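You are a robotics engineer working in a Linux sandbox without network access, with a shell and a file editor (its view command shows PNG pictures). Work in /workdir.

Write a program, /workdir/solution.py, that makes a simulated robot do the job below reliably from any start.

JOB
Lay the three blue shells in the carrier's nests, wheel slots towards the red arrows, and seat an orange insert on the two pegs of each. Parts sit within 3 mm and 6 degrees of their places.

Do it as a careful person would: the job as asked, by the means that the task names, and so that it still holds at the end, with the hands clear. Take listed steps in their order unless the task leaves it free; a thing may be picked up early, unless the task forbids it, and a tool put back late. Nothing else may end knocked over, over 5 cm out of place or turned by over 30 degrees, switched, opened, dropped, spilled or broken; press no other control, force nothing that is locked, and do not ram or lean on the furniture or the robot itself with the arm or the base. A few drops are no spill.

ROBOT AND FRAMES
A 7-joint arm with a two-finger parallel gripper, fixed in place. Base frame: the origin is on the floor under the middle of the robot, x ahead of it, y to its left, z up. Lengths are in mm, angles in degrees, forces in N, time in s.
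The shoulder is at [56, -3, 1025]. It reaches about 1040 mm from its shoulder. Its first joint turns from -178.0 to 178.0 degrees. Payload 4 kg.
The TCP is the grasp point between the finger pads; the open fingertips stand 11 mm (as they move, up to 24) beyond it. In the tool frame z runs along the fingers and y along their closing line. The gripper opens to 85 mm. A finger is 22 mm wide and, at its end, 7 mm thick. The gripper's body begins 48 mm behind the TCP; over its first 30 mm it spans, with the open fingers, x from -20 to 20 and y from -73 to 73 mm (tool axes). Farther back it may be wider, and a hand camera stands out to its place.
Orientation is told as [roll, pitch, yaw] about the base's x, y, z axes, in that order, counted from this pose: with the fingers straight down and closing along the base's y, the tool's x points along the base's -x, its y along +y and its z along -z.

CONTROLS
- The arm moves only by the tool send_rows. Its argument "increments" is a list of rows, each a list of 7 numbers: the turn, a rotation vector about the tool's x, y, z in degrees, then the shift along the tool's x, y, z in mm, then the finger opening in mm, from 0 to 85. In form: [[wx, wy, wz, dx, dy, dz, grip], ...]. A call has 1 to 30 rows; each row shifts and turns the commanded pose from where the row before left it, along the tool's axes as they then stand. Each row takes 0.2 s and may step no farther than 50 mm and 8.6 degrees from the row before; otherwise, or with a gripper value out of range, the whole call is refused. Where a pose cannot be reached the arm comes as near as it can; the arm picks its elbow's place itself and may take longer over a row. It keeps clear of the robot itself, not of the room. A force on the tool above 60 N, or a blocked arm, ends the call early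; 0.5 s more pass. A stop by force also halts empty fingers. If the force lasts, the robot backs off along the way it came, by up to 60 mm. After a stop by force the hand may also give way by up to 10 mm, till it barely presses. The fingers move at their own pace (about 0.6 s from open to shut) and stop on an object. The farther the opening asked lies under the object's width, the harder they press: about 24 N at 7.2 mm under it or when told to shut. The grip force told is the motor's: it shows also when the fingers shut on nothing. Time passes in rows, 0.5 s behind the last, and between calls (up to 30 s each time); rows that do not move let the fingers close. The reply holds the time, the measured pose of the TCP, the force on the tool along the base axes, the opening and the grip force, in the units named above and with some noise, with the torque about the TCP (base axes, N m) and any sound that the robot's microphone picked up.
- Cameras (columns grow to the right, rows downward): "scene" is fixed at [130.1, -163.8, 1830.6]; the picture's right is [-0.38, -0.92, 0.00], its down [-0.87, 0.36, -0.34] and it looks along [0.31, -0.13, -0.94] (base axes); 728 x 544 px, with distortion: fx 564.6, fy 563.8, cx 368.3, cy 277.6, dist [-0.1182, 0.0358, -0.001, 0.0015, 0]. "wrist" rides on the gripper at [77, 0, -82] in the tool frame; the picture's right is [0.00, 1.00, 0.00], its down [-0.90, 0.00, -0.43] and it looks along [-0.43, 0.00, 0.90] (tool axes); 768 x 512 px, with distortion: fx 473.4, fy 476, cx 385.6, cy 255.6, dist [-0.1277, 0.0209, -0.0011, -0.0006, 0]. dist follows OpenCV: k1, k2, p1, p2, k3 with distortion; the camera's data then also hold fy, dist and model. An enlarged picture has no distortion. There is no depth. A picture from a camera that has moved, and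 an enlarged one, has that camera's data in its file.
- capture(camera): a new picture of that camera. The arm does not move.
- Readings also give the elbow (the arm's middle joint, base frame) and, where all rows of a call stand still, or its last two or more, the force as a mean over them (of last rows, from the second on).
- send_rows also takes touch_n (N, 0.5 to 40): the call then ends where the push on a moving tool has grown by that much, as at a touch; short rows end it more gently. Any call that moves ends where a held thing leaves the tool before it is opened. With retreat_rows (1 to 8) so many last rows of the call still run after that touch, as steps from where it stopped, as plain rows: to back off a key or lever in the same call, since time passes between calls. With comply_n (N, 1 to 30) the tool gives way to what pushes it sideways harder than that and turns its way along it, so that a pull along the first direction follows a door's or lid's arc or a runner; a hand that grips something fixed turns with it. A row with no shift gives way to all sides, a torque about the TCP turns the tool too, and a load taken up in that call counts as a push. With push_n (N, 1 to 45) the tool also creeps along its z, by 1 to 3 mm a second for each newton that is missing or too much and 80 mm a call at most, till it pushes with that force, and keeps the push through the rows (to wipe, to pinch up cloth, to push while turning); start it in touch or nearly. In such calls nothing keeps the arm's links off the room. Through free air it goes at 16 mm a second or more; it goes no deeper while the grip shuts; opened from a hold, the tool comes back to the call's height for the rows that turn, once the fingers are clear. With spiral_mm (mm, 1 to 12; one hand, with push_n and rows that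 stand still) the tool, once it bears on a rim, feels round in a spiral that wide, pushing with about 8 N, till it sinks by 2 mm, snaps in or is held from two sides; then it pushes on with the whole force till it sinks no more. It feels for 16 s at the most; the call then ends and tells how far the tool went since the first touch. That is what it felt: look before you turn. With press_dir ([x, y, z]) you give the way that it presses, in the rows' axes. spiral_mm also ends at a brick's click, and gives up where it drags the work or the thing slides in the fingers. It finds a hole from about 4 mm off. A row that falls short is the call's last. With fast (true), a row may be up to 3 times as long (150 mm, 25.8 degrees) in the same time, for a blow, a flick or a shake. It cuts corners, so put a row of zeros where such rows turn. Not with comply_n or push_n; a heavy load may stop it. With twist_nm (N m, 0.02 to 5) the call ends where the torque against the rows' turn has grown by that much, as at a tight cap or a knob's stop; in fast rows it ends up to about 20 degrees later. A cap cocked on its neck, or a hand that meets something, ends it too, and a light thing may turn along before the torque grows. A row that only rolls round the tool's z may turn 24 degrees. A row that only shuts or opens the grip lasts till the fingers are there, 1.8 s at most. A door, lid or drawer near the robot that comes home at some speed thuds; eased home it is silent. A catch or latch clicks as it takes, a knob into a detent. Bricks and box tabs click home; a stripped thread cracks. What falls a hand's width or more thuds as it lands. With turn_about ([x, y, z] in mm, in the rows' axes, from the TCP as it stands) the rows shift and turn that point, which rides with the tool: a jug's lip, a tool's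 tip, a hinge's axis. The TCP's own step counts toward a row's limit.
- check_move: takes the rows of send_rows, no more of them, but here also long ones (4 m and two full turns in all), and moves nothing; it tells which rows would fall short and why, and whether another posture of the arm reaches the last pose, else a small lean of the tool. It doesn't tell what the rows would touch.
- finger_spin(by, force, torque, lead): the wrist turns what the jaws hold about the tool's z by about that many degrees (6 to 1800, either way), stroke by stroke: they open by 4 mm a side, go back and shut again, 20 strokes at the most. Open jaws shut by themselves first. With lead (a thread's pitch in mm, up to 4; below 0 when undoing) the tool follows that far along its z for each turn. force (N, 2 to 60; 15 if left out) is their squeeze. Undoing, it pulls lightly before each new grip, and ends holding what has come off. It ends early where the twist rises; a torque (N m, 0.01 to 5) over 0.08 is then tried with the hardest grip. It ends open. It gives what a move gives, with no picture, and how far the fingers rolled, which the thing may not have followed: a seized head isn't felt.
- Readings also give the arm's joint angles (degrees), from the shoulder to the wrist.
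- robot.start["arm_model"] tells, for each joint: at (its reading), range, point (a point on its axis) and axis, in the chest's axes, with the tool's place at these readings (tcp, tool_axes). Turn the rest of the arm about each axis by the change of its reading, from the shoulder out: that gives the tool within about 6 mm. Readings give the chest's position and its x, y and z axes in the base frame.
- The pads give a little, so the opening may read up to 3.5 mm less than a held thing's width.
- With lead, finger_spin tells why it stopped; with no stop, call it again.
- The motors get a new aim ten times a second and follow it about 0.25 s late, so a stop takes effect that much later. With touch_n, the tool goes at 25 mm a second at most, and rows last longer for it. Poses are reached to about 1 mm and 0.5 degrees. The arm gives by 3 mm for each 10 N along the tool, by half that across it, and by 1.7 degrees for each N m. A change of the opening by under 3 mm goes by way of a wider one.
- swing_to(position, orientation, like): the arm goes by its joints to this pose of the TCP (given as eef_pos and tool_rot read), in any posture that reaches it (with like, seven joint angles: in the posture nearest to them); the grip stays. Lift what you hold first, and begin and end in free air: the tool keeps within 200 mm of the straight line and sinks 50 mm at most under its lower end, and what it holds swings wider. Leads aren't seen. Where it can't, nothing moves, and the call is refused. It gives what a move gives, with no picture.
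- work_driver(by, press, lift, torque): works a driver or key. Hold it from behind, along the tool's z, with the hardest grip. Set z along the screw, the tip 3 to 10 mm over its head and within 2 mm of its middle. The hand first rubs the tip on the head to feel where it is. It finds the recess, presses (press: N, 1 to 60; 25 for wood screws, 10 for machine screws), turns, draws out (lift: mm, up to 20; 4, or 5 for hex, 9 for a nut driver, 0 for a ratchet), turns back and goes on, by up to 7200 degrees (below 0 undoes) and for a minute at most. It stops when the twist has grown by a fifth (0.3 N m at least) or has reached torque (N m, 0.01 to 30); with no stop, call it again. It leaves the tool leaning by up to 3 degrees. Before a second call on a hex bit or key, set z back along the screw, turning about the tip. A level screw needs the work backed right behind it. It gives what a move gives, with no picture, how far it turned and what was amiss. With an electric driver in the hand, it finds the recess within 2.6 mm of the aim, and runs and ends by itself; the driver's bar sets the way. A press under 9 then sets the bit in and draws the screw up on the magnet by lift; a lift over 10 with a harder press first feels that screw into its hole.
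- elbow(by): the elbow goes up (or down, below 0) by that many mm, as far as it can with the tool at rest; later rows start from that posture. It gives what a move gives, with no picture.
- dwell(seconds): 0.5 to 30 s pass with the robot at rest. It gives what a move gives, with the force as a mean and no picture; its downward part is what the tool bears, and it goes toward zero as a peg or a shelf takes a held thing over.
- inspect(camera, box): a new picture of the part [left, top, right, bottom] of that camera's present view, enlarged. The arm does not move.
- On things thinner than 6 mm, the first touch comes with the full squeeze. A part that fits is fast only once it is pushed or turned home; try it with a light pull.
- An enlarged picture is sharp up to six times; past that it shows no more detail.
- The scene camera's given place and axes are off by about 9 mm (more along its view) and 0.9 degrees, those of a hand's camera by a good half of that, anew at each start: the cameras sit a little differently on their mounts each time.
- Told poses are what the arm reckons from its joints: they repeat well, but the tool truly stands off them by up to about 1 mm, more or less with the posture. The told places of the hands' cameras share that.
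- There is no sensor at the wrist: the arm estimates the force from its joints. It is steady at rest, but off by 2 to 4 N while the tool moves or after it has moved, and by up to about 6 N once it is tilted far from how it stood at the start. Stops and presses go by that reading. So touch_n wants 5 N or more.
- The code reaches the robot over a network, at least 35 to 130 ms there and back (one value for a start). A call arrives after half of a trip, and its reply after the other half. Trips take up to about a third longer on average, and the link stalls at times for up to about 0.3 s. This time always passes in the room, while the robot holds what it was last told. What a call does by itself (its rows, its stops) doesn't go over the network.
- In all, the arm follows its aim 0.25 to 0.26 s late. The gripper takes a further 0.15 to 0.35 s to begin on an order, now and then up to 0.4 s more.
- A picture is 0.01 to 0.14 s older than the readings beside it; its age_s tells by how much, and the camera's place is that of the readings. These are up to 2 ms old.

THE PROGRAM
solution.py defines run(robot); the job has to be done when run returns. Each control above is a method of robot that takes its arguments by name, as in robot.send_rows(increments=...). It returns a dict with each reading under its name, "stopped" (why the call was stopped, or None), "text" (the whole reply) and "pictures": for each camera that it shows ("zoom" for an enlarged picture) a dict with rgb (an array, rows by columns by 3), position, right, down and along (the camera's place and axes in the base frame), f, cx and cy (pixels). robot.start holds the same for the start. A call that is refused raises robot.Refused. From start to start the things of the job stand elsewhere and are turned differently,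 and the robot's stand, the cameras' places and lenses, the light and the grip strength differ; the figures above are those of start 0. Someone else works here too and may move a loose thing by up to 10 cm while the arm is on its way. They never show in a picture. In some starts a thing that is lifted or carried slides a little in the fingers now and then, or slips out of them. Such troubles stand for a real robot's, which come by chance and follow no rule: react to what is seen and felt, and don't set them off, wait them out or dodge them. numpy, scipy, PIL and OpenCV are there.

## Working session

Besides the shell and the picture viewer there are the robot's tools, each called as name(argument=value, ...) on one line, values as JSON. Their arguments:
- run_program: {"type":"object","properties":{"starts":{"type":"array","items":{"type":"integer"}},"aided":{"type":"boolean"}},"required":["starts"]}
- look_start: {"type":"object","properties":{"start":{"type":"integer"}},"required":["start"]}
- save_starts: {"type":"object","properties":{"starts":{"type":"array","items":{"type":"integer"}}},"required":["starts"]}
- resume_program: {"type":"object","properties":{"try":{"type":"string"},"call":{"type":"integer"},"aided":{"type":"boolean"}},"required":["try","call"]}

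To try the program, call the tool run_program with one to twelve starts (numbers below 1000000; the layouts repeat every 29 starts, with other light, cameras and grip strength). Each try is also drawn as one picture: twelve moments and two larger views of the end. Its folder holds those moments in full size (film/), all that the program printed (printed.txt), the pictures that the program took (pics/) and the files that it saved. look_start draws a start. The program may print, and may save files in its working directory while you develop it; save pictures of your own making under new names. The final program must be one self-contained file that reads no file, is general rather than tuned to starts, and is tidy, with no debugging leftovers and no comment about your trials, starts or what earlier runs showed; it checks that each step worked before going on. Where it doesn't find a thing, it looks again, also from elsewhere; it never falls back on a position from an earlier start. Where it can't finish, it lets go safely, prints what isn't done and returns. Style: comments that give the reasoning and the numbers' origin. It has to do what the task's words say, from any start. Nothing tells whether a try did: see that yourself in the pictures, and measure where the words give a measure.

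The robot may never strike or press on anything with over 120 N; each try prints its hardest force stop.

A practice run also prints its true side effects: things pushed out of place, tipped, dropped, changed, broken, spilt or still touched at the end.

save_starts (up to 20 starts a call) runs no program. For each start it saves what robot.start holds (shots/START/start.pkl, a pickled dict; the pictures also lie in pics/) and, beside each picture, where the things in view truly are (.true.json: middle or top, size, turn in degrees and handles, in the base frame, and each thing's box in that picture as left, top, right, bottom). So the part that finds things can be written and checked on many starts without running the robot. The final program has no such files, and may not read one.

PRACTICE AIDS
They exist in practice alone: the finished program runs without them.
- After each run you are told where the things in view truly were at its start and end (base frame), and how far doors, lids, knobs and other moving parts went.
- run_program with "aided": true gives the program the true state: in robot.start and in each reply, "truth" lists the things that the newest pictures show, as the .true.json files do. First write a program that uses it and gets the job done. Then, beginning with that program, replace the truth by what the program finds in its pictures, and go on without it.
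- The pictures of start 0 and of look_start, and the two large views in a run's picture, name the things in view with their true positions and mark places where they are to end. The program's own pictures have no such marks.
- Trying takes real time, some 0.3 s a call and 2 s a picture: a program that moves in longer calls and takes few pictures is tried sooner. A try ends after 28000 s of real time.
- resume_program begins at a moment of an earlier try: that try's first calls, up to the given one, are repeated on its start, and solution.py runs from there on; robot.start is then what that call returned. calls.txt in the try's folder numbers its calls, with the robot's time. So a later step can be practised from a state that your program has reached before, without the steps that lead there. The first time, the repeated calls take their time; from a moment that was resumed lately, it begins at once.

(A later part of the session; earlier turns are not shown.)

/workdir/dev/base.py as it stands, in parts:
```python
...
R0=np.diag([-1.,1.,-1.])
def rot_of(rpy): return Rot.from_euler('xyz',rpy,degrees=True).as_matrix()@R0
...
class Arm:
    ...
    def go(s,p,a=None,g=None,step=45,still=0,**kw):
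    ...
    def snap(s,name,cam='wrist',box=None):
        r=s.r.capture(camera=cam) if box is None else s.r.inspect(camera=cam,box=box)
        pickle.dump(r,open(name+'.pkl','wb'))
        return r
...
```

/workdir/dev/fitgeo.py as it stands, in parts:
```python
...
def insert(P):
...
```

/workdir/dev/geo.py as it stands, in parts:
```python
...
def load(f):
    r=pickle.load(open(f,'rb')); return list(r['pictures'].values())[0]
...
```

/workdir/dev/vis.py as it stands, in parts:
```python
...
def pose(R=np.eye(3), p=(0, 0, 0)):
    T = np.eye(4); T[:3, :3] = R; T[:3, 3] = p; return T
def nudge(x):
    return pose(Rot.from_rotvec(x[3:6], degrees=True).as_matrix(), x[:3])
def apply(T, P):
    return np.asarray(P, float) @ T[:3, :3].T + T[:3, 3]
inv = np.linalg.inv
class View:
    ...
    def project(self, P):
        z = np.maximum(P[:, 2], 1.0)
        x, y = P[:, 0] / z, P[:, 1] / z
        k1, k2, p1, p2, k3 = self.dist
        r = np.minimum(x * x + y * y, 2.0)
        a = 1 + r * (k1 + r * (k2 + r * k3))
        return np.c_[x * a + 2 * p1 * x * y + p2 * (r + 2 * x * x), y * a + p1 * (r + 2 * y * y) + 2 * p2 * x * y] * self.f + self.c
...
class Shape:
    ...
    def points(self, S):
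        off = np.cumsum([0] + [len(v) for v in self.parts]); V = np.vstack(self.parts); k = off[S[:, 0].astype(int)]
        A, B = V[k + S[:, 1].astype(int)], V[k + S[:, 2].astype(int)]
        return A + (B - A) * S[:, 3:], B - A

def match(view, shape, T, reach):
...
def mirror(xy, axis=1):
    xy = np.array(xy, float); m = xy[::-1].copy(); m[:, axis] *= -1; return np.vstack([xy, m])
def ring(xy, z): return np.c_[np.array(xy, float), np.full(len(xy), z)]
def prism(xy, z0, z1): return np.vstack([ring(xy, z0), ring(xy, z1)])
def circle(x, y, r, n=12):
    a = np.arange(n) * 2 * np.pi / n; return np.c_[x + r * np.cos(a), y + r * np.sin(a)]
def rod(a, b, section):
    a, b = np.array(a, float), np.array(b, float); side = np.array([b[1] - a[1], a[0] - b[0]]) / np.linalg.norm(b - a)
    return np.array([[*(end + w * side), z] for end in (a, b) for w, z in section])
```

View /tmp/a.png

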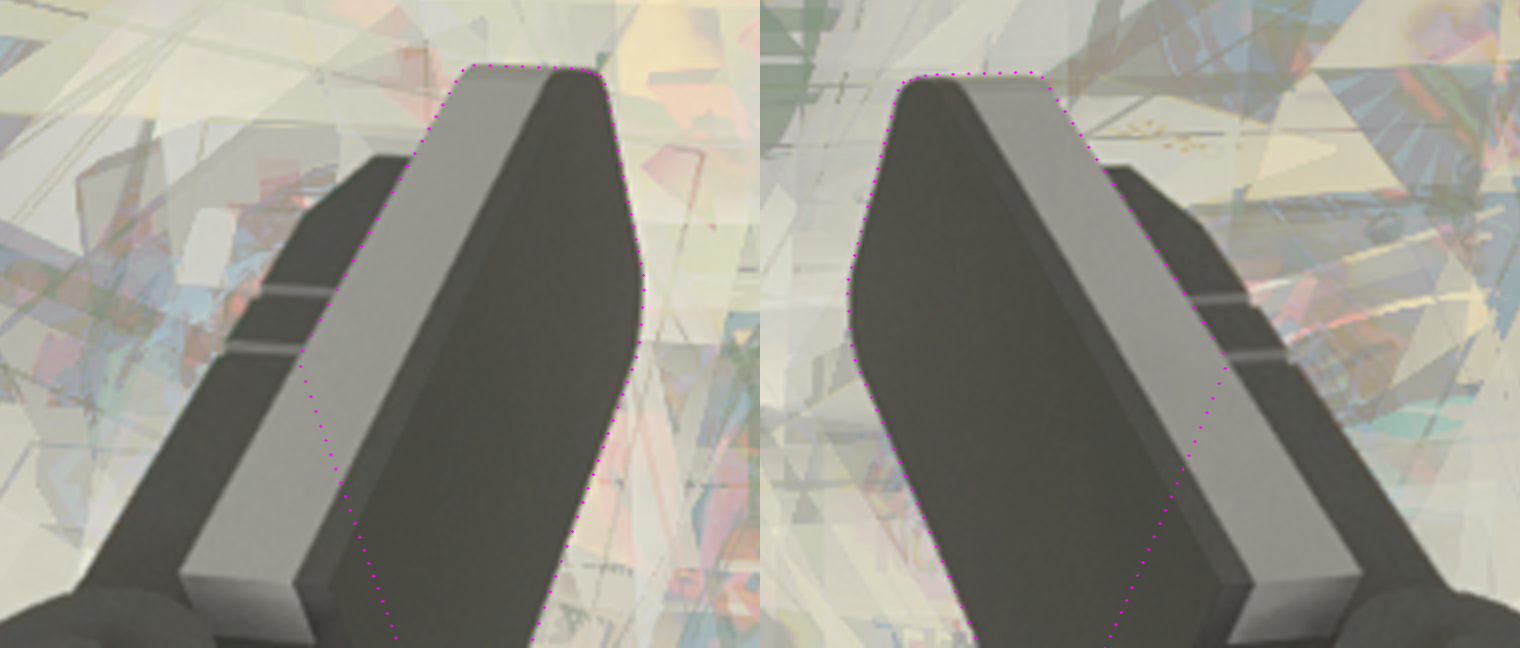

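```bash
cd /workdir; cat > dev/models.py <<'EOF'
def red(c): return c[..., 0] / 255
def tan(c): return (c[..., 0] - c[..., 2]) / (c[..., 0] + c[..., 2] + 30)
def insert_shape():
    section = mirror([(0.45, 0.83), (0.81, 1.26), (1.0, 2.88), (0.86, 3.56)], 0)
    half = [prism([(0.94, -13.82), (12.43, -13.02), (10.35, -5.67), (0.87, -5.84)], 0.3, 3.5),
            prism([(18.91, -12.72), (27.64, -5.94), (21.9, -0.44), (14.08, -5.99)], 0.3, 3.5),
            prism(circle(17.39, 5.32, 1.81, 8), 0.86, 3.5),
            rod((1.68, 9.5), (2.36, -6.5), section), rod((5.57, 9.5), (8.85, -6.5), section),
            rod((8.41, 10), (15.61, -5.3), section), rod((11.87, 12), (22.97, -1.5), section)]
    solids = half + [s * [-1, 1, 1] for s in half]
    solids.append(prism(mirror([(11.75, 13.94), (13.66, 11.56), (8.53, 9.85), (4.06, 8.99)], 0), 0.3, 3.45))
    for s in solids:
        s[:, 2] *= 1 - 0.4 * (s[:, 0] / 28) ** 2 - 0.08 * (s[:, 1] / 14) ** 2 + 0.09 * s[:, 1] / 14
    return Shape(orange, 0.7, solids)
INSERT = insert_shape()
HOLES = Shape(red, 0.4, [], [[ring(circle(x, 11, 1.06), 3.6)] for x in (-7, 7)])
PEGS = Shape(tan, 0.3, [np.vstack([ring(circle(x, 11, r), z) for r, z in [(0.75, 2.5), (0.75, 6.7), (0.65, 7.05), (0.4, 7.3), (0.1, 7.4)]]) for x in (-7, 7)])
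def solve(sightings, sigma, reaches):
    sigma = np.array(sigma, float); x = np.zeros(len(sigma)); free = np.flatnonzero(sigma > 0)
    for reach in reaches:
        H, g, hits = np.diag(sigma[free] ** -2.0), x[free] / sigma[free] ** 2, []
        for view, shape, place in sightings:
            T = place(x); S, q, n, w = match(view, shape, T, reach)
            if len(S) == 0: hits.append(0); continue
            P = shape.points(S)[0]
            def miss(T): return np.sum((view.project(apply(T, P)) - q) * n, 1)
            r = miss(T); px = view.f[0] / np.median(apply(T, P)[:, 2])
            hits.append(np.mean((abs(r) < max(1.0, 0.3 * px)) & (w > 0.1)))
            w = w / (1 + (r / max(0.5, reach * px / 3)) ** 2) ** 2
            J = np.array([(miss(place(x + 1e-3 * np.eye(len(x))[i])) - r) / 1e-3 for i in free]).T
            H += J.T @ (J * w[:, None]); g = g + J.T @ (w * r)
        x[free] -= np.linalg.solve(H, g)
    return x, hits
EOF
python3 - <<'EOF'
src=open('/workdir/dev/base.py').read()+open('/workdir/dev/vis.py').read()+open('/workdir/dev/models.py').read()+'''
a_=np.radians(25.47)
NOM=pose(np.array([[0,1,0],[-np.cos(a_),0,-np.sin(a_)],[-np.sin(a_),0,np.cos(a_)]]).T,[76.9,0,-81.4])
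MOUNT=NOM@nudge([-4.93,-3.13,6.15,0.48,0.15,-0.43])
def flat(x,y,z,yaw): return pose(Rot.from_euler('z',yaw,degrees=True).as_matrix(),[x,y,z])
def tool(a): return pose(rot_of(a.last['tool_rot']),a.last['eef_pos'])
def see(a,name,box=None):
    r=a.snap(name,box=box); return View(list(r['pictures'].values())[0],tool(a))
def tr(r,*names):
    for o in r['truth']:
        if o['name'] in names: print('   T',o['name'],o['centre'],o['yaw'],o['tilt'],o['foot_top_z'])
def show(T): return np.r_[T[:3,3],Rot.from_matrix(T[:3,:3]).as_euler('xyz',degrees=True)].round(2).tolist()
'''
open('/workdir/dev/exp.py','w').write(src)
open('/workdir/solution.py','w').write(src+'''
def run(robot):
    a=Arm(robot); B='blue mouse shell'; I='orange button insert'
    p=apply(flat(452,-297.3,760,-6.9),[6,0,31])
    a.go(p+[0,0,60],[0,0,-6.9],still=2); a.go(p,step=15,still=2); a.snap('s0')
    a.go(p,g=0); print(a.last['text'])
    a.go(p+[0,0,50],step=15); tr(a.snap('s1'),B)
    n=np.array([505.2+6,-175.8,771+31])
    a.go(n+[0,0,39],[0,0,0]); a.snap('s2'); a.go(n+[0,0,8],step=15)
    a.go(n-[0,0,6],step=2,touch_n=6); print(a.last['text'])
    a.go(a.p,g=85,still=3); a.go(n+[0,0,70]); tr(a.snap('s3'),B)
    # insert
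    a.go([440,100,880],[0,0,180],g=38); a.go([438,156,850],[0,0,278.5],still=2)
    T=flat(438,156,778,-81.5); v=see(a,'i0',[234,156,534,356])
    x,h=solve([(v,INSERT,lambda x:inv(v.tool@MOUNT)@T@nudge(x))],[3,3,3,1,1,3],[2,2,1,1,.5,.5,.4]); T=T@nudge(x); print('ins',show(T),h)
    p=T[:3,3]+[0,0,24.2]
    a.go(p+[0,0,8],step=15); a.go(p,step=4,still=2); a.snap('i1')
    a.go(p,g=0); G=inv(tool(a))@T; print('G',show(G))
    def inhand(name,G):
        v=see(a,name,[220,230,550,450]); pl=lambda x:inv(MOUNT)@G@nudge(x)
        x,h=solve([(v,INSERT,pl),(v,HOLES,pl)],[2,2,2,3,3,3],[2,2,1,1,.5,.5,.4]); G=G@nudge(x); print('G',show(G),h); return G
    a.go(p+[0,0,30],step=8); G=inhand('i2',G)
    S=flat(505.2,-175.8,771,0)
    a.go([450,0,860],[0,0,360]); a.go([505,-176,850],[0,0,360],still=2); tr(a.snap('i3'),B,I); G=inhand('i4',G)
    vs=[see(a,'p0',[290,200,482,328])]
    a.go([480,-176,840],still=2); vs.append(see(a,'p1',[300,280,492,408]))
    a.go([520,-176,835],still=2); vs.append(see(a,'p2',[300,150,492,278]))
    x,h=solve([(v,PEGS,lambda x,v=v:inv(v.tool@MOUNT)@S@nudge(x)) for v in vs],[3,3,3,.3,.3,3],[3,3,2,1,1,.5,.5,.4]); S=S@nudge(x); print('S',show(S),h)
    def goal(z):
        T=S@pose(p=[0,0,z])@inv(G); e=Rot.from_matrix(T[:3,:3]@R0).as_euler('xyz',degrees=True); return T[:3,3],e+[0,0,360]
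    p,e=goal(9.5); a.go(p+[0,0,15],e); a.go(p,e,step=5,still=2)
    for k in range(3):
        print('at',show(inv(S)@tool(a)@G)); d=p-a.last['eef_pos']; a.go(a.p+d,still=2)
    print('at',show(inv(S)@tool(a)@G)); a.snap('j0',box=[220,230,550,450])
    a.go(a.p-[0,0,12],step=1,touch_n=6); print('at',show(inv(S)@tool(a)@G),a.last['text']); tr(a.snap('j1',box=[220,230,550,450]),I,B)
    a.last=robot.send_rows(increments=[[0,0,0,0,0,0,0]]*8,push_n=12); print('at',show(inv(S)@tool(a)@G),a.last['text']); G=inhand('j2',G); print('at',show(inv(S)@tool(a)@G))
    a.p=np.array(a.last['eef_pos']); a.go(a.p,g=34,still=2); a.go(a.p+[0,0,40],step=8,still=2); v=see(a,'j3',[260,180,510,346]); tr(a.snap('j4'),I,B)
    T=S@pose(p=[0,0,2]); pl=lambda x:inv(v.tool@MOUNT)@T@nudge(x)
    x,h=solve([(v,INSERT,pl),(v,HOLES,pl)],[2,2,2,3,3,3],[3,2,2,1,1,.5,.5,.4]); print('final',show(inv(S)@T@nudge(x)),h)
''')
EOF
```

```text
(no output)
```

run_program(starts=[0], aided=true)

```text
start 0: the program ran to its end; ended at 51 s after 45 calls; force stops 0; side effects: none; picture: runs/006_start0/film.png
truly, at the start (base frame, mm): blue mouse shell middle [452.0, -296.0, 774.0], turned -7.0 degrees; orange button insert middle [438.0, 156.0, 780.0], turned -82.0 degrees; blue mouse shell middle [476.0, -425.0, 774.0], turned 9.0 degrees; orange button insert middle [499.0, 150.0, 779.0], turned -97.0 degrees; blue mouse shell middle [458.0, -622.0, 774.0], turned 96.0 degrees; orange button insert middle [562.0, 160.0, 780.0], turned -89.0 degrees; shell carrier middle [505.0, -75.0, 769.0], turned -90.0 degrees
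truly, at the end (base frame, mm): blue mouse shell middle [505.0, -175.0, 786.0], turned 0.0 degrees; orange button insert middle [505.0, -175.0, 776.0], turned 0.0 degrees; blue mouse shell middle [476.0, -425.0, 774.0], turned 9.0 degrees; orange button insert middle [499.0, 150.0, 779.0], turned -97.0 degrees; blue mouse shell middle [458.0, -622.0, 774.0], turned 96.0 degrees; orange button insert middle [562.0, 160.0, 780.0], turned -89.0 degrees; shell carrier middle [505.0, -75.0, 769.0], turned -90.0 degrees; leaflet middle [677.0, -50.0, 902.0], turned -90.0 degrees; mouse shell middle [868.0, -11.0, 793.0], turned 107.0 degrees; mouse shell middle [898.0, -58.0, 808.0], turned 105.0 degrees; mouse shell middle [933.0, -82.0, 783.0], turned 80.0 degrees
_rot: [0.3, 0.9, -0.4]
ft_force: [-0.1, -0.1, 1.4]
ft_torque: [-0.01, -0.09, -0.01]
opening: 27.9
grip_force: 24.0
joint angles: [-60.1, 73.4, -83.1, 96.1, 73.3, 82.2, 145.9]
elbow: [251.1, -354.1, 1150.9]
joints allow a turn about the tool's z of: [360.0, -30.0]
chest position: [-0.1, -0.2, 1024.8]
chest axes: [[1.0, 0.0, 0.0], [0.0, 1.0, 0.0], [0.0, 0.0, 1.0]]
stopped in row 9: the force on the tool changed by as much as was asked; the commanded pose now lies on the row's line, as far along as the tool got
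   T blue mouse shell [505.0, -175.0, 786.0] 0.0 0 [772.0, 801.0]
   T orange button insert [504.0, -176.0, 781.0] 0.0 1 [779.0, 784.0]
   T blue mouse shell [476.0, -425.0, 774.0] 9.0 0 [760.0, 788.0]
   T orange button insert [499.0, 150.0, 779.0] -97.0 21 [767.0, 792.0]
   T blue mouse shell [458.0, -622.0, 774.0] 96.0 0 [760.0, 788.0]
   T orange button insert [562.0, 160.0, 780.0] -89.0 0 [778.0, 782.0]
at [0.01, 0.02, 2.09, -0.61, -0.38, -0.09] time: 46.2
eef_pos: [504.6, -176.2, 799.0]
tool_rot: [-0.1, 0.6, -0.5]
ft_force: [-1.1, 0.0, 11.9]
mean force: [-0.87, -0.07, 9.7]
ft_torque: [-0.36, -0.09, 0.06]
opening: 27.9
grip_force: 23.7
joint angles: [-59.9, 73.5, -82.7, 96.5, 73.9, 81.7, 145.3]
elbow: [252.0, -353.0, 1150.8]
joints allow a turn about the tool's z of: [360.0, -30.0]
chest position: [-0.3, -0.1, 1024.8]
chest axes: [[1.0, 0.0, 0.0002], [0.0, 1.0, -0.0001], [-0.0002, 0.0001, 1.0]]
G [0.02, -0.27, 23.72, 179.89, 0.61, 179.6] [np.float64(0.9245283018867925), np.float64(0.8333333333333334)]
at [0.21, 0.06, 1.99, -0.19, -0.84, -0.29]
go [ 504.6 -176.2  799. ] [  0.50622496   0.99127459 359.58818672] -> [504.5, -175.9, 800.2] [-0.1, 0.6, -0.5] F [-1.0, 0.6, 0.6] op 34.1 0.1 None t 48.7 [-59.9, 73.2, -82.6, 96.5, 73.8, 81.7, 145.2]
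go [ 504.6 -176.2  839. ] [  0.50622496   0.99127459 359.58818672] -> [503.8, -176.2, 832.8] [0.5, 0.9, -0.5] F [0.0, -1.1, 0.6] op 34.1 0.1 None t 50.6 [-60.4, 70.4, -84.7, 94.6, 69.8, 83.9, 147.4]
   T blue mouse shell [505.0, -175.0, 786.0] 0.0 0 [772.0, 800.0]
   T orange button insert [505.0, -175.0, 776.0] 0.0 0 [774.0, 778.0]
   T blue mouse shell [476.0, -425.0, 774.0] 9.0 0 [760.0, 788.0]
   T orange button insert [499.0, 150.0, 779.0] -97.0 21 [767.0, 792.0]
   T blue mouse shell [458.0, -622.0, 774.0] 96.0 0 [760.0, 788.0]
   T orange button insert [562.0, 160.0, 780.0] -89.0 0 [778.0, 782.0]
final [0.27, 1.04, 0.15, -0.16, -0.98, 0.08] [np.float64(0.9960238568588469), np.float64(0.7916666666666666)]
```

```bash
cd /workdir; grep -E '^(go|G|S|at|ins|final|sound|.*heard|.*click)' runs/006_start0/printed.txt | sed 's/np.float64//g; s/stopped in row/STOP/; s/: the force.*got//' | cut -c1-210; grep -A1 -B1 -m3 'T blue' runs/006_start0/printed.txt | head -3; python3 -c "
import sys; sys.path.insert(0,'dev')
from geo import *
ims=[cv2.resize(load(f'runs/006_start0/{n}.pkl')['rgb'][:,:,::-1],(640,427)) for n in ['s1','s3','i3','j0','j2','j3']]
cv2.imwrite('/tmp/a.png',np.vstack([np.hstack(ims[:3]),np.hstack(ims[3:])]))"
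```

```text
go [ 458. -298.  851.] [ 0.   0.  -6.9] -> [458.4, -298.1, 850.9] [0.1, 0.1, -7.0] F [0.0, 1.0, 0.3] op 85.1 0.1 None t 2.2 [-36.9, 37.3, 0.2, 92.1, -0.2, 50.8, -149.9]
go [ 458. -298.  791.] [ 0.   0.  -6.9] -> [457.7, -298.4, 791.0] [0.1, 0.1, -7.0] F [-1.4, -0.2, 1.6] op 85.1 0.2 None t 3.9 [-36.4, 42.9, 1.0, 94.9, -1.0, 42.3, -149.1]
go [ 458. -298.  791.] [ 0.   0.  -6.9] -> [457.8, -298.3, 791.5] [0.1, 0.1, -7.0] F [-1.1, -0.1, 1.4] op 79.6 23.6 None t 5.7 [-36.4, 42.8, 1.0, 94.9, -1.0, 42.4, -149.1]
go [ 458. -298.  841.] [ 0.   0.  -6.9] -> [458.1, -298.1, 841.6] [0.1, 0.0, -7.0] F [-0.6, -0.4, 0.0] op 79.6 23.9 None t 7.0 [-36.9, 38.1, 0.1, 92.7, -0.1, 49.3, -149.9]
go [ 511.2 -175.8  841. ] [0. 0. 0.] -> [511.2, -176.0, 841.2] [0.0, -0.1, 0.0] F [0.0, -0.1, -0.5] op 79.6 23.4 None t 8.2 [-22.5, 36.7, -1.6, 95.6, 1.2, 47.6, -159.6]
go [ 511.2 -175.8  810. ] [0. 0. 0.] -> [511.0, -175.8, 809.3] [0.2, -0.1, 0.0] F [-0.3, 1.3, 0.8] op 79.6 23.9 None t 9.4 [-22.3, 39.8, -1.1, 97.1, 0.7, 43.0, -159.1]
go [ 511.2 -175.8  796. ] [0. 0. 0.] -> [511.1, -175.7, 803.1] [0.2, -0.1, 0.0] F [-1.9, 0.4, 0.9] op 79.6 23.8 STOP 6 t 11.3 [-22.2, 40.4, -0.9, 97.3, 0.5, 42.2, -158.9]
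go [ 511.1 -175.7  803.1] [0. 0. 0.] -> [511.1, -175.7, 803.1] [0.2, -0.1, 0.0] F [-1.9, 0.3, 0.6] op 85.1 0.1 None t 13.0 [-22.2, 40.4, -0.9, 97.3, 0.5, 42.2, -158.9]
go [ 511.2 -175.8  872. ] [0. 0. 0.] -> [511.2, -175.9, 872.0] [0.2, -0.2, 0.0] F [-0.9, -0.2, 0.5] op 85.1 0.0 None t 14.0 [-21.5, 33.9, 0.1, 93.8, -0.3, 52.2, -158.2]
go [440 100 880] [  0.   0. 180.] -> [439.5, 100.1, 878.6] [0.2, 0.1, -179.7] F [0.8, -0.3, -0.8] op 38.5 0.1 None t 19.2 [-19.7, 33.3, -50.0, 109.9, 32.5, 52.0, -46.3]
go [438 156 850] [  0.    0.  278.5] -> [437.4, 155.5, 848.6] [0.0, -0.2, -81.3] F [-1.9, 0.2, 1.3] op 38.5 0.0 None t 22.7 [-19.2, 50.4, -69.6, 108.7, 54.5, 62.9, 25.5]
ins [438.44, 155.59, 778.02, 0.18, 0.19, -81.65] [(0.9895287958115183)]
go [438.4 155.6 810.2] [  0.    0.  278.5] -> [437.0, 155.1, 808.2] [-0.1, -0.2, -81.3] F [-0.7, 0.9, 1.4] op 38.5 0.0 None t 24.0 [-17.3, 54.1, -65.8, 110.8, 59.8, 59.0, 21.8]
go [438.4 155.6 802.2] [  0.    0.  278.5] -> [438.2, 155.1, 801.1] [0.0, -0.2, -81.3] F [-1.1, -0.3, 2.1] op 38.5 0.0 None t 25.3 [-16.9, 54.7, -64.9, 111.0, 60.8, 58.1, 21.2]
go [438.4 155.6 802.2] [  0.    0.  278.5] -> [438.3, 155.1, 801.4] [0.1, -0.2, -81.4] F [-0.1, -0.3, 2.2] op 27.9 23.7 None t 26.8 [-16.9, 54.7, -64.9, 111.1, 60.8, 58.1, 21.2]
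G [0.55, 0.17, 23.38, -179.92, -0.39, -179.75]
go [438.4 155.6 832.2] [  0.    0.  278.5] -> [438.2, 155.5, 831.4] [0.0, -0.2, -81.3] F [-1.0, 0.8, 1.2] op 27.9 23.9 None t 28.1 [-18.4, 51.8, -67.8, 109.6, 56.6, 61.0, 24.1]
G [0.47, -0.26, 23.24, 179.51, -0.03, 179.41] [(0.8933333333333333), (1.0)]
go [450   0 860] [  0.   0. 360.] -> [449.5, -0.2, 858.3] [-0.1, -0.1, 0.2] F [-1.2, -0.5, 0.7] op 27.9 23.8 None t 31.2 [-46.1, 63.1, -88.6, 111.5, 65.3, 79.3, 117.5]
go [ 505 -176  850] [  0.   0. 360.] -> [504.9, -176.7, 848.6] [-0.1, -0.1, 0.1] F [-0.8, -2.0, -0.2] op 27.9 23.4 None t 33.1 [-60.8, 69.9, -87.3, 94.8, 70.3, 85.8, 147.3]
G [0.21, -0.31, 23.62, 179.47, 0.15, 179.39] [(0.9261363636363636), (0.6666666666666666)]
go [ 480 -176  840] [  0.   0. 360.] -> [479.9, -176.6, 838.6] [-0.1, -0.1, 0.1] F [0.0, -1.3, 0.8] op 27.9 23.7 None t 34.5 [-63.7, 69.9, -87.1, 100.1, 70.7, 83.9, 145.3]
go [ 520 -176  835] [  0.   0. 360.] -> [519.7, -176.8, 833.2] [-0.1, -0.1, 0.1] F [-0.6, -1.4, 0.6] op 27.9 23.4 None t 35.8 [-58.9, 71.6, -85.7, 92.7, 71.8, 85.0, 147.8]
S [504.1, -176.57, 773.3, -0.01, 0.84, 0.19] [(1.0), (0.34523809523809523), (1.0)]
go [ 504.9 -176.5  821.4] [  0.50622496   0.99127459 359.58818672] -> [505.0, -176.9, 820.3] [0.3, 0.8, -0.4] F [0.2, -1.0, 1.6] op 27.9 23.4 None t 36.6 [-60.2, 72.3, -84.9, 95.1, 71.9, 84.0, 146.5]
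go [ 504.9 -176.5  806.4] [  0.50622496   0.99127459 359.58818672] -> [504.9, -177.3, 804.7] [0.3, 0.8, -0.4] F [-0.7, 0.2, 0.2] op 27.9 24.2 None t 38.2 [-60.1, 73.4, -83.5, 95.7, 73.3, 82.7, 146.2]
at [0.14, -0.91, 7.79, -0.21, -0.19, 0.01]
go [ 504.8 -175.6  808.1] [  0.50622496   0.99127459 359.58818672] -> [505.4, -175.9, 807.1] [0.3, 0.8, -0.4] F [-0.5, 0.0, 0.6] op 27.9 23.5 None t 39.3 [-59.9, 73.2, -83.6, 95.7, 73.0, 82.8, 146.0]
at [0.61, 0.48, 10.2, -0.21, -0.19, 0.01]
go [ 504.3 -176.2  807.4] [  0.50622496   0.99127459 359.58818672] -> [505.1, -176.7, 805.9] [0.3, 0.8, -0.4] F [0.0, 0.4, 0.9] op 27.9 24.0 None t 40.5 [-60.1, 73.3, -83.5, 95.7, 73.1, 82.7, 146.1]
at [0.33, -0.32, 9.0, -0.21, -0.19, 0.01]
go [ 504.  -176.   807.9] [  0.50622496   0.99127459 359.58818672] -> [504.2, -176.6, 806.0] [0.3, 0.8, -0.4] F [0.7, 0.1, 0.5] op 27.9 24.0 None t 41.6 [-60.1, 73.2, -83.6, 95.9, 73.1, 82.7, 146.0]
at [-0.57, -0.21, 9.08, -0.21, -0.19, 0.01]
go [ 504.  -176.   795.9] [  0.50622496   0.99127459 359.58818672] -> [504.1, -176.5, 802.1] [0.3, 0.9, -0.4] F [-0.1, -0.1, 1.4] op 27.9 24.0 STOP 9 t 44.0 [-60.1, 73.4, -83.1, 96.1, 73.3, 82.2, 145.9]
at [-0.66, -0.11, 5.18, -0.21, -0.09, 0.01] time: 44.0
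at [0.01, 0.02, 2.09, -0.61, -0.38, -0.09] time: 46.2
G [0.02, -0.27, 23.72, 179.89, 0.61, 179.6] [(0.9245283018867925), (0.8333333333333334)]
at [0.21, 0.06, 1.99, -0.19, -0.84, -0.29]
go [ 504.6 -176.2  799. ] [  0.50622496   0.99127459 359.58818672] -> [504.5, -175.9, 800.2] [-0.1, 0.6, -0.5] F [-1.0, 0.6, 0.6] op 34.1 0.1 None t 48.7 [-59.9, 73.2, -82.6, 96.5, 73.8, 81.7, 145.2]
go [ 504.6 -176.2  839. ] [  0.50622496   0.99127459 359.58818672] -> [503.8, -176.2, 832.8] [0.5, 0.9, -0.5] F [0.0, -1.1, 0.6] op 34.1 0.1 None t 50.6 [-60.4, 70.4, -84.7, 94.6, 69.8, 83.9, 147.4]
final [0.27, 1.04, 0.15, -0.16, -0.98, 0.08] [(0.9960238568588469), (0.7916666666666666)]
go [ 458. -298.  841.] [ 0.   0.  -6.9] -> [458.1, -298.1, 841.6] [0.1, 0.0, -7.0] F [-0.6, -0.4, 0.0] op 79.6 23.9 None t 7.0 [-36.9, 38.1, 0.1, 92.7, -0.1, 49.3, -149.9]
   T blue mouse shell [453.0, -297.0, 825.0] -7.0 1 [810.0, 839.0]
   T blue mouse shell [476.0, -425.0, 774.0] 9.0 0 [760.0, 788.0]
```

View /tmp/a.png

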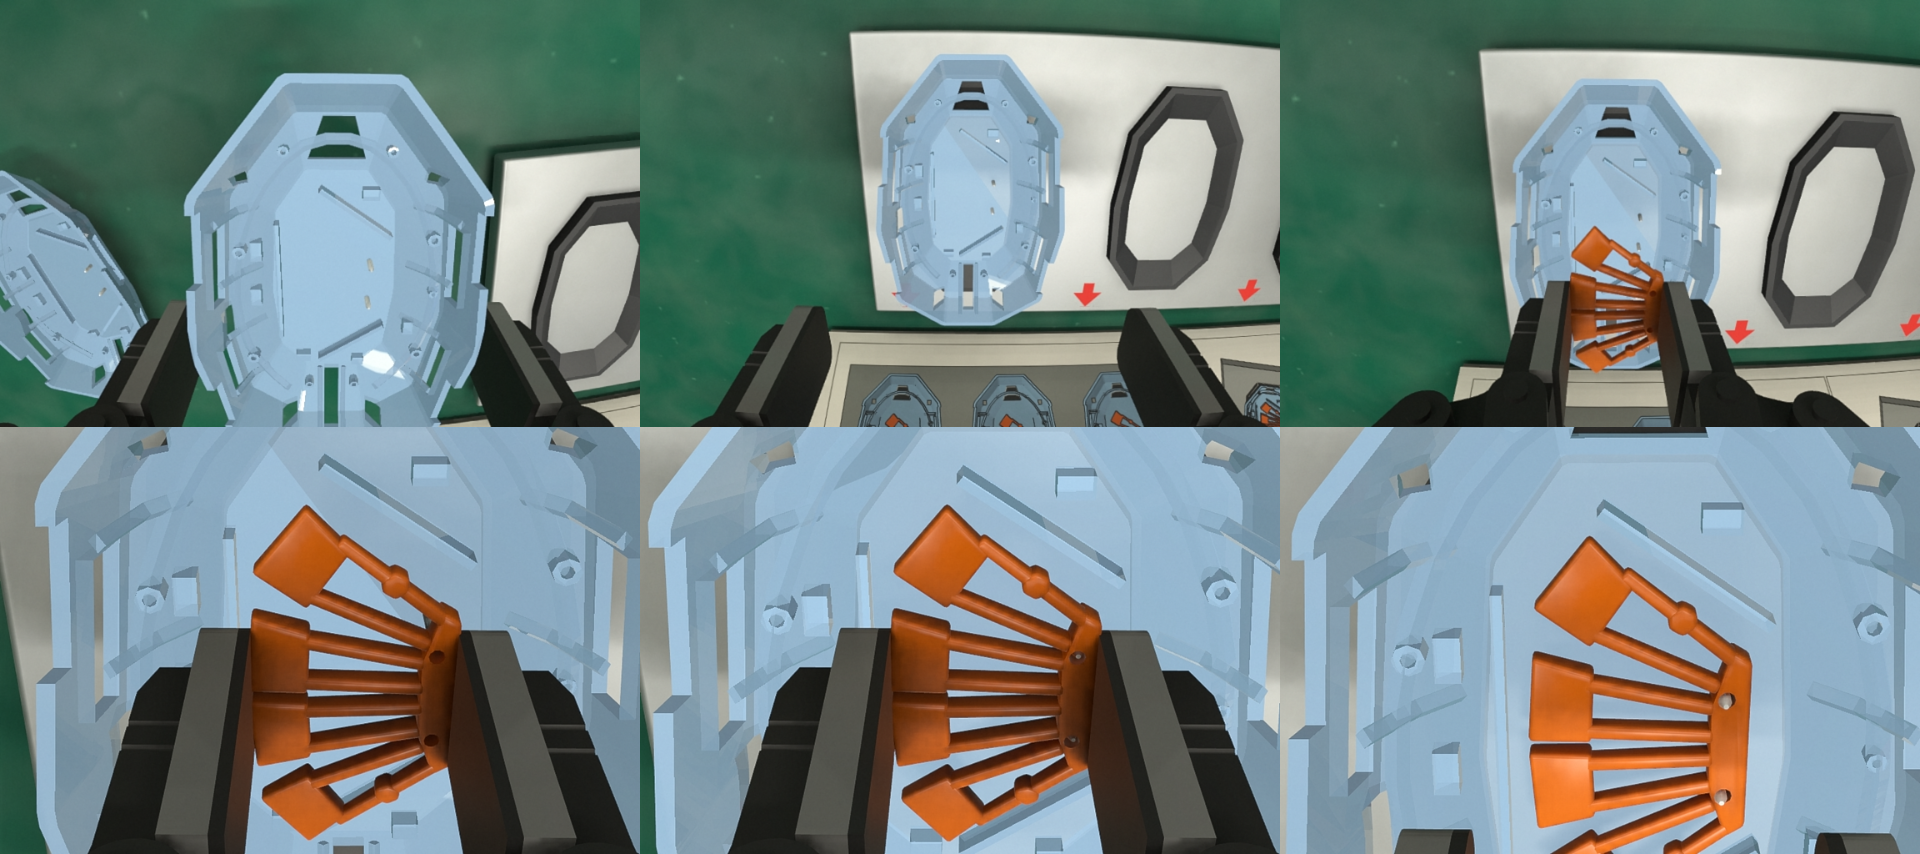

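```bash
cd /workdir; python3 -c "
import cv2
im=cv2.imread('runs/006_start0/film.png'); print(im.shape); h=im.shape[0]; cv2.imwrite('/tmp/a.png',im[h//2:])"
cat dev/exp.py > solution.py; cat >> solution.py <<'EOF'
def run(robot):
    a=Arm(robot); B='blue mouse shell'
    def shell():
        r=a.snap('x'); o=min([o for o in r['truth'] if o['name']==B],key=lambda o:np.hypot(o['centre'][0]-476,o['centre'][1]+425)); print('  T',o['centre'],o['yaw'],o['tilt'],o['foot_top_z']); return o
    # (point on the rim's middle, outward direction, wall lean, tool lean)
    for k,(pt,out,lean) in enumerate([((-62.4,0,21.5),180,35),((-49.8,23,24),130,25),((6,38.7,28.5),90,22),((62.4,0,19.5),0,40)]):
        a.go([430,-400,900],[0,0,a.a[2]],g=30); o=shell(); S=flat(o['centre'][0]-.5,o['centre'][1]-1,760,o['yaw'])
        oy=o['yaw']+out
        yaw=(oy+90+41)%360-41; sgn=1
        if yaw>230: yaw-=180; sgn=-1
        if yaw<50: yaw+=180; sgn=-1
        e=[sgn*lean,0,yaw]; R=rot_of(e); print('z',R[:,2],np.cos(np.radians(oy)),np.sin(np.radians(oy)))
        p=apply(S,pt)+R[:,2]*(8-24.2)
        a.go(p-R[:,2]*50,e,g=20); a.go(p,step=8,touch_n=8,still=1); a.go(a.p,g=0); shell()
        a.go(a.p+[0,0,40],step=10); shell(); a.snap(f'h{k}',cam='scene',box=[350,200,470,290]); a.snap(f'w{k}')
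        a.go(a.p+[0,0,-34],step=10); a.go(a.p+[0,0,-12],step=2,touch_n=6); shell(); a.go(a.p,g=16,still=2); a.go(a.p-R[:,2]*50,step=10); shell()
EOF
```

```text
(1000, 1280, 3)
```

View /tmp/a.png

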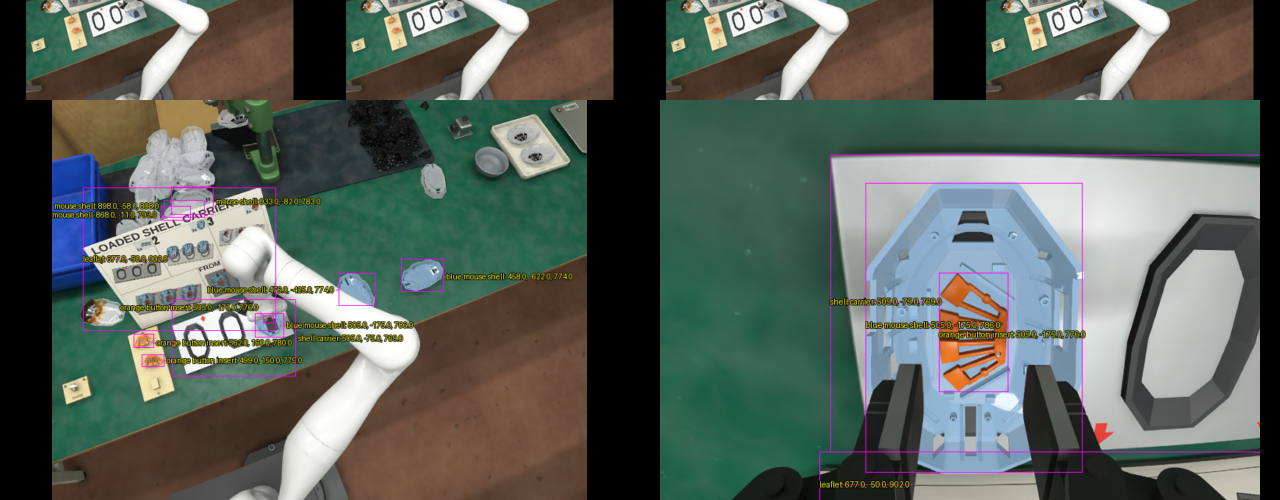

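run_program(starts=[0], aided=true)

```text
start 0: the program ran to its end; ended at 68 s after 64 calls; force stops 0; side effects: none; picture: runs/007_start0/film.png
truly, at the start (base frame, mm): blue mouse shell middle [452.0, -296.0, 774.0], turned -7.0 degrees; orange button insert middle [438.0, 156.0, 780.0], turned -82.0 degrees; blue mouse shell middle [476.0, -425.0, 774.0], turned 9.0 degrees; orange button insert middle [499.0, 150.0, 779.0], turned -97.0 degrees; blue mouse shell middle [458.0, -622.0, 774.0], turned 96.0 degrees; orange button insert middle [562.0, 160.0, 780.0], turned -89.0 degrees; shell carrier middle [505.0, -75.0, 769.0], turned -90.0 degrees
truly, at the end (base frame, mm): blue mouse shell middle [452.0, -296.0, 774.0], turned -7.0 degrees; orange button insert middle [438.0, 156.0, 780.0], turned -82.0 degrees; blue mouse shell middle [480.0, -424.0, 774.0], turned 16.0 degrees; orange button insert middle [499.0, 150.0, 779.0], turned -97.0 degrees; blue mouse shell middle [458.0, -622.0, 774.0], turned 96.0 degrees; orange button insert middle [562.0, 160.0, 780.0], turned -89.0 degrees; shell carrier middle [505.0, -75.0, 769.0], turned -90.0 degrees; leaflet middle [677.0, -50.0, 902.0], turned -90.0 degrees; button insert middle [851.0, -676.0, 768.0], turned -2.0 degrees; button insert middle [862.0, -672.0, 771.0], turned -179.0 degrees; button insert middle [856.0, -704.0, 780.0], turned 133.0 degrees; button insert middle [887.0, -680.0, 776.0], turned -21.0 degrees; button insert middle [860.0, -708.0, 775.0], turned 56.0 degrees; button insert middle [848.0, -738.0, 773.0], turned -106.0 degrees
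 much as was asked; the commanded pose now lies on the row's line, as far along as the tool got t 47.7 [-42.3, 42.5, -11.8, 100.7, 50.1, 29.9, 5.1]
  T [479.0, -422.0, 775.0] 14.0 2 [759.0, 791.0]
go [ 473.5 -378.7  802.5] [ 22.   0. 193.] -> [473.6, -378.7, 802.5] [22.0, 0.0, -166.9] F [-0.4, -1.0, 0.5] op 16.1 0.0 None t 49.1 [-42.3, 42.5, -11.8, 100.7, 50.1, 29.9, 5.1]
go [ 469.3 -360.4  848.9] [ 22.   0. 193.] -> [468.9, -361.0, 848.9] [22.0, 0.0, -166.9] F [-0.5, -1.9, 0.7] op 16.1 0.0 None t 50.8 [-43.3, 36.7, -15.3, 101.7, 45.9, 35.0, 8.6]
  T [479.0, -423.0, 774.0] 14.0 0 [760.0, 788.0]
go [ 430 -400  900] [  0.   0. 193.] -> [430.3, -399.6, 899.5] [0.1, 0.0, -167.0] F [-1.0, 1.2, 0.7] op 29.9 0.0 None t 52.1 [-66.9, 44.5, -37.1, 77.1, 27.3, 67.2, 40.2]
  T [479.0, -423.0, 774.0] 14.0 0 [760.0, 788.0]
z [-0.62369407 -0.1555044  -0.76604444] 0.9702957262759965 0.24192189559966773
go [ 580.3 -398.6  830.2] [ 40.   0. 104.] -> [559.7, -399.2, 840.3] [34.6, 0.2, 116.6] F [-0.1, 0.9, 1.5] op 20.0 0.2 None t 55.4 [-26.1, 81.4, -0.5, 7.3, 29.5, 111.2, -31.6]
go [ 549.2 -406.4  791.9] [ 40.   0. 104.] -> [534.7, -411.3, 798.9] [34.6, 0.1, 116.6] F [0.1, -0.4, 1.1] op 20.0 0.1 None t 58.2 [-28.1, 76.0, -1.3, 27.6, 28.9, 97.5, -37.4]
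go [ 549.2 -406.4  791.9] [ 40.   0. 104.] -> [534.7, -411.3, 799.0] [34.6, 0.1, 116.6] F [0.6, -0.8, 1.4] op 0.0 19.7 None t 59.5 [-28.1, 75.9, -1.3, 27.6, 28.9, 97.5, -37.4]
  T [475.0, -424.0, 776.0] 14.0 3 [759.0, 794.0]
go [ 549.2 -406.4  831.9] [ 40.   0. 104.] -> [530.9, -413.4, 838.9] [34.5, 0.1, 116.6] F [0.0, 0.8, 1.1] op 0.0 19.4 None t 60.9 [-28.3, 72.7, -0.9, 27.5, 28.9, 100.2, -35.5]
  T [475.0, -425.0, 774.0] 14.0 0 [760.0, 788.0]
go [ 549.2 -406.4  797.9] [ 40.   0. 104.] -> [534.1, -411.8, 804.5] [34.7, 0.0, 116.6] F [0.3, 0.7, 0.2] op 0.0 19.8 None t 62.4 [-28.0, 75.6, -0.6, 27.4, 28.5, 97.9, -37.0]
go [ 549.2 -406.4  785.9] [ 40.   0. 104.] -> [535.6, -411.0, 792.6] [34.6, 0.1, 116.6] F [0.7, 0.5, 1.2] op 0.0 19.7 None t 64.2 [-27.9, 76.6, -0.6, 27.1, 28.3, 97.2, -37.4]
  T [479.0, -423.0, 782.0] 13.0 13 [754.0, 810.0]
go [ 549.2 -406.4  785.9] [ 40.   0. 104.] -> [535.4, -411.1, 793.0] [34.6, 0.1, 116.6] F [0.0, 0.3, 1.5] op 15.6 0.2 None t 65.8 [-27.9, 76.6, -0.6, 27.2, 28.3, 97.2, -37.4]
go [ 580.3 -398.6  824.2] [ 40.   0. 104.] -> [561.1, -398.5, 833.3] [34.5, 0.1, 116.6] F [1.0, 1.3, 0.8] op 16.1 0.0 None t 67.5 [-26.0, 82.1, 0.7, 6.8, 28.3, 111.0, -31.6]
  T [480.0, -424.0, 774.0] 16.0 0 [760.0, 788.0]
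```

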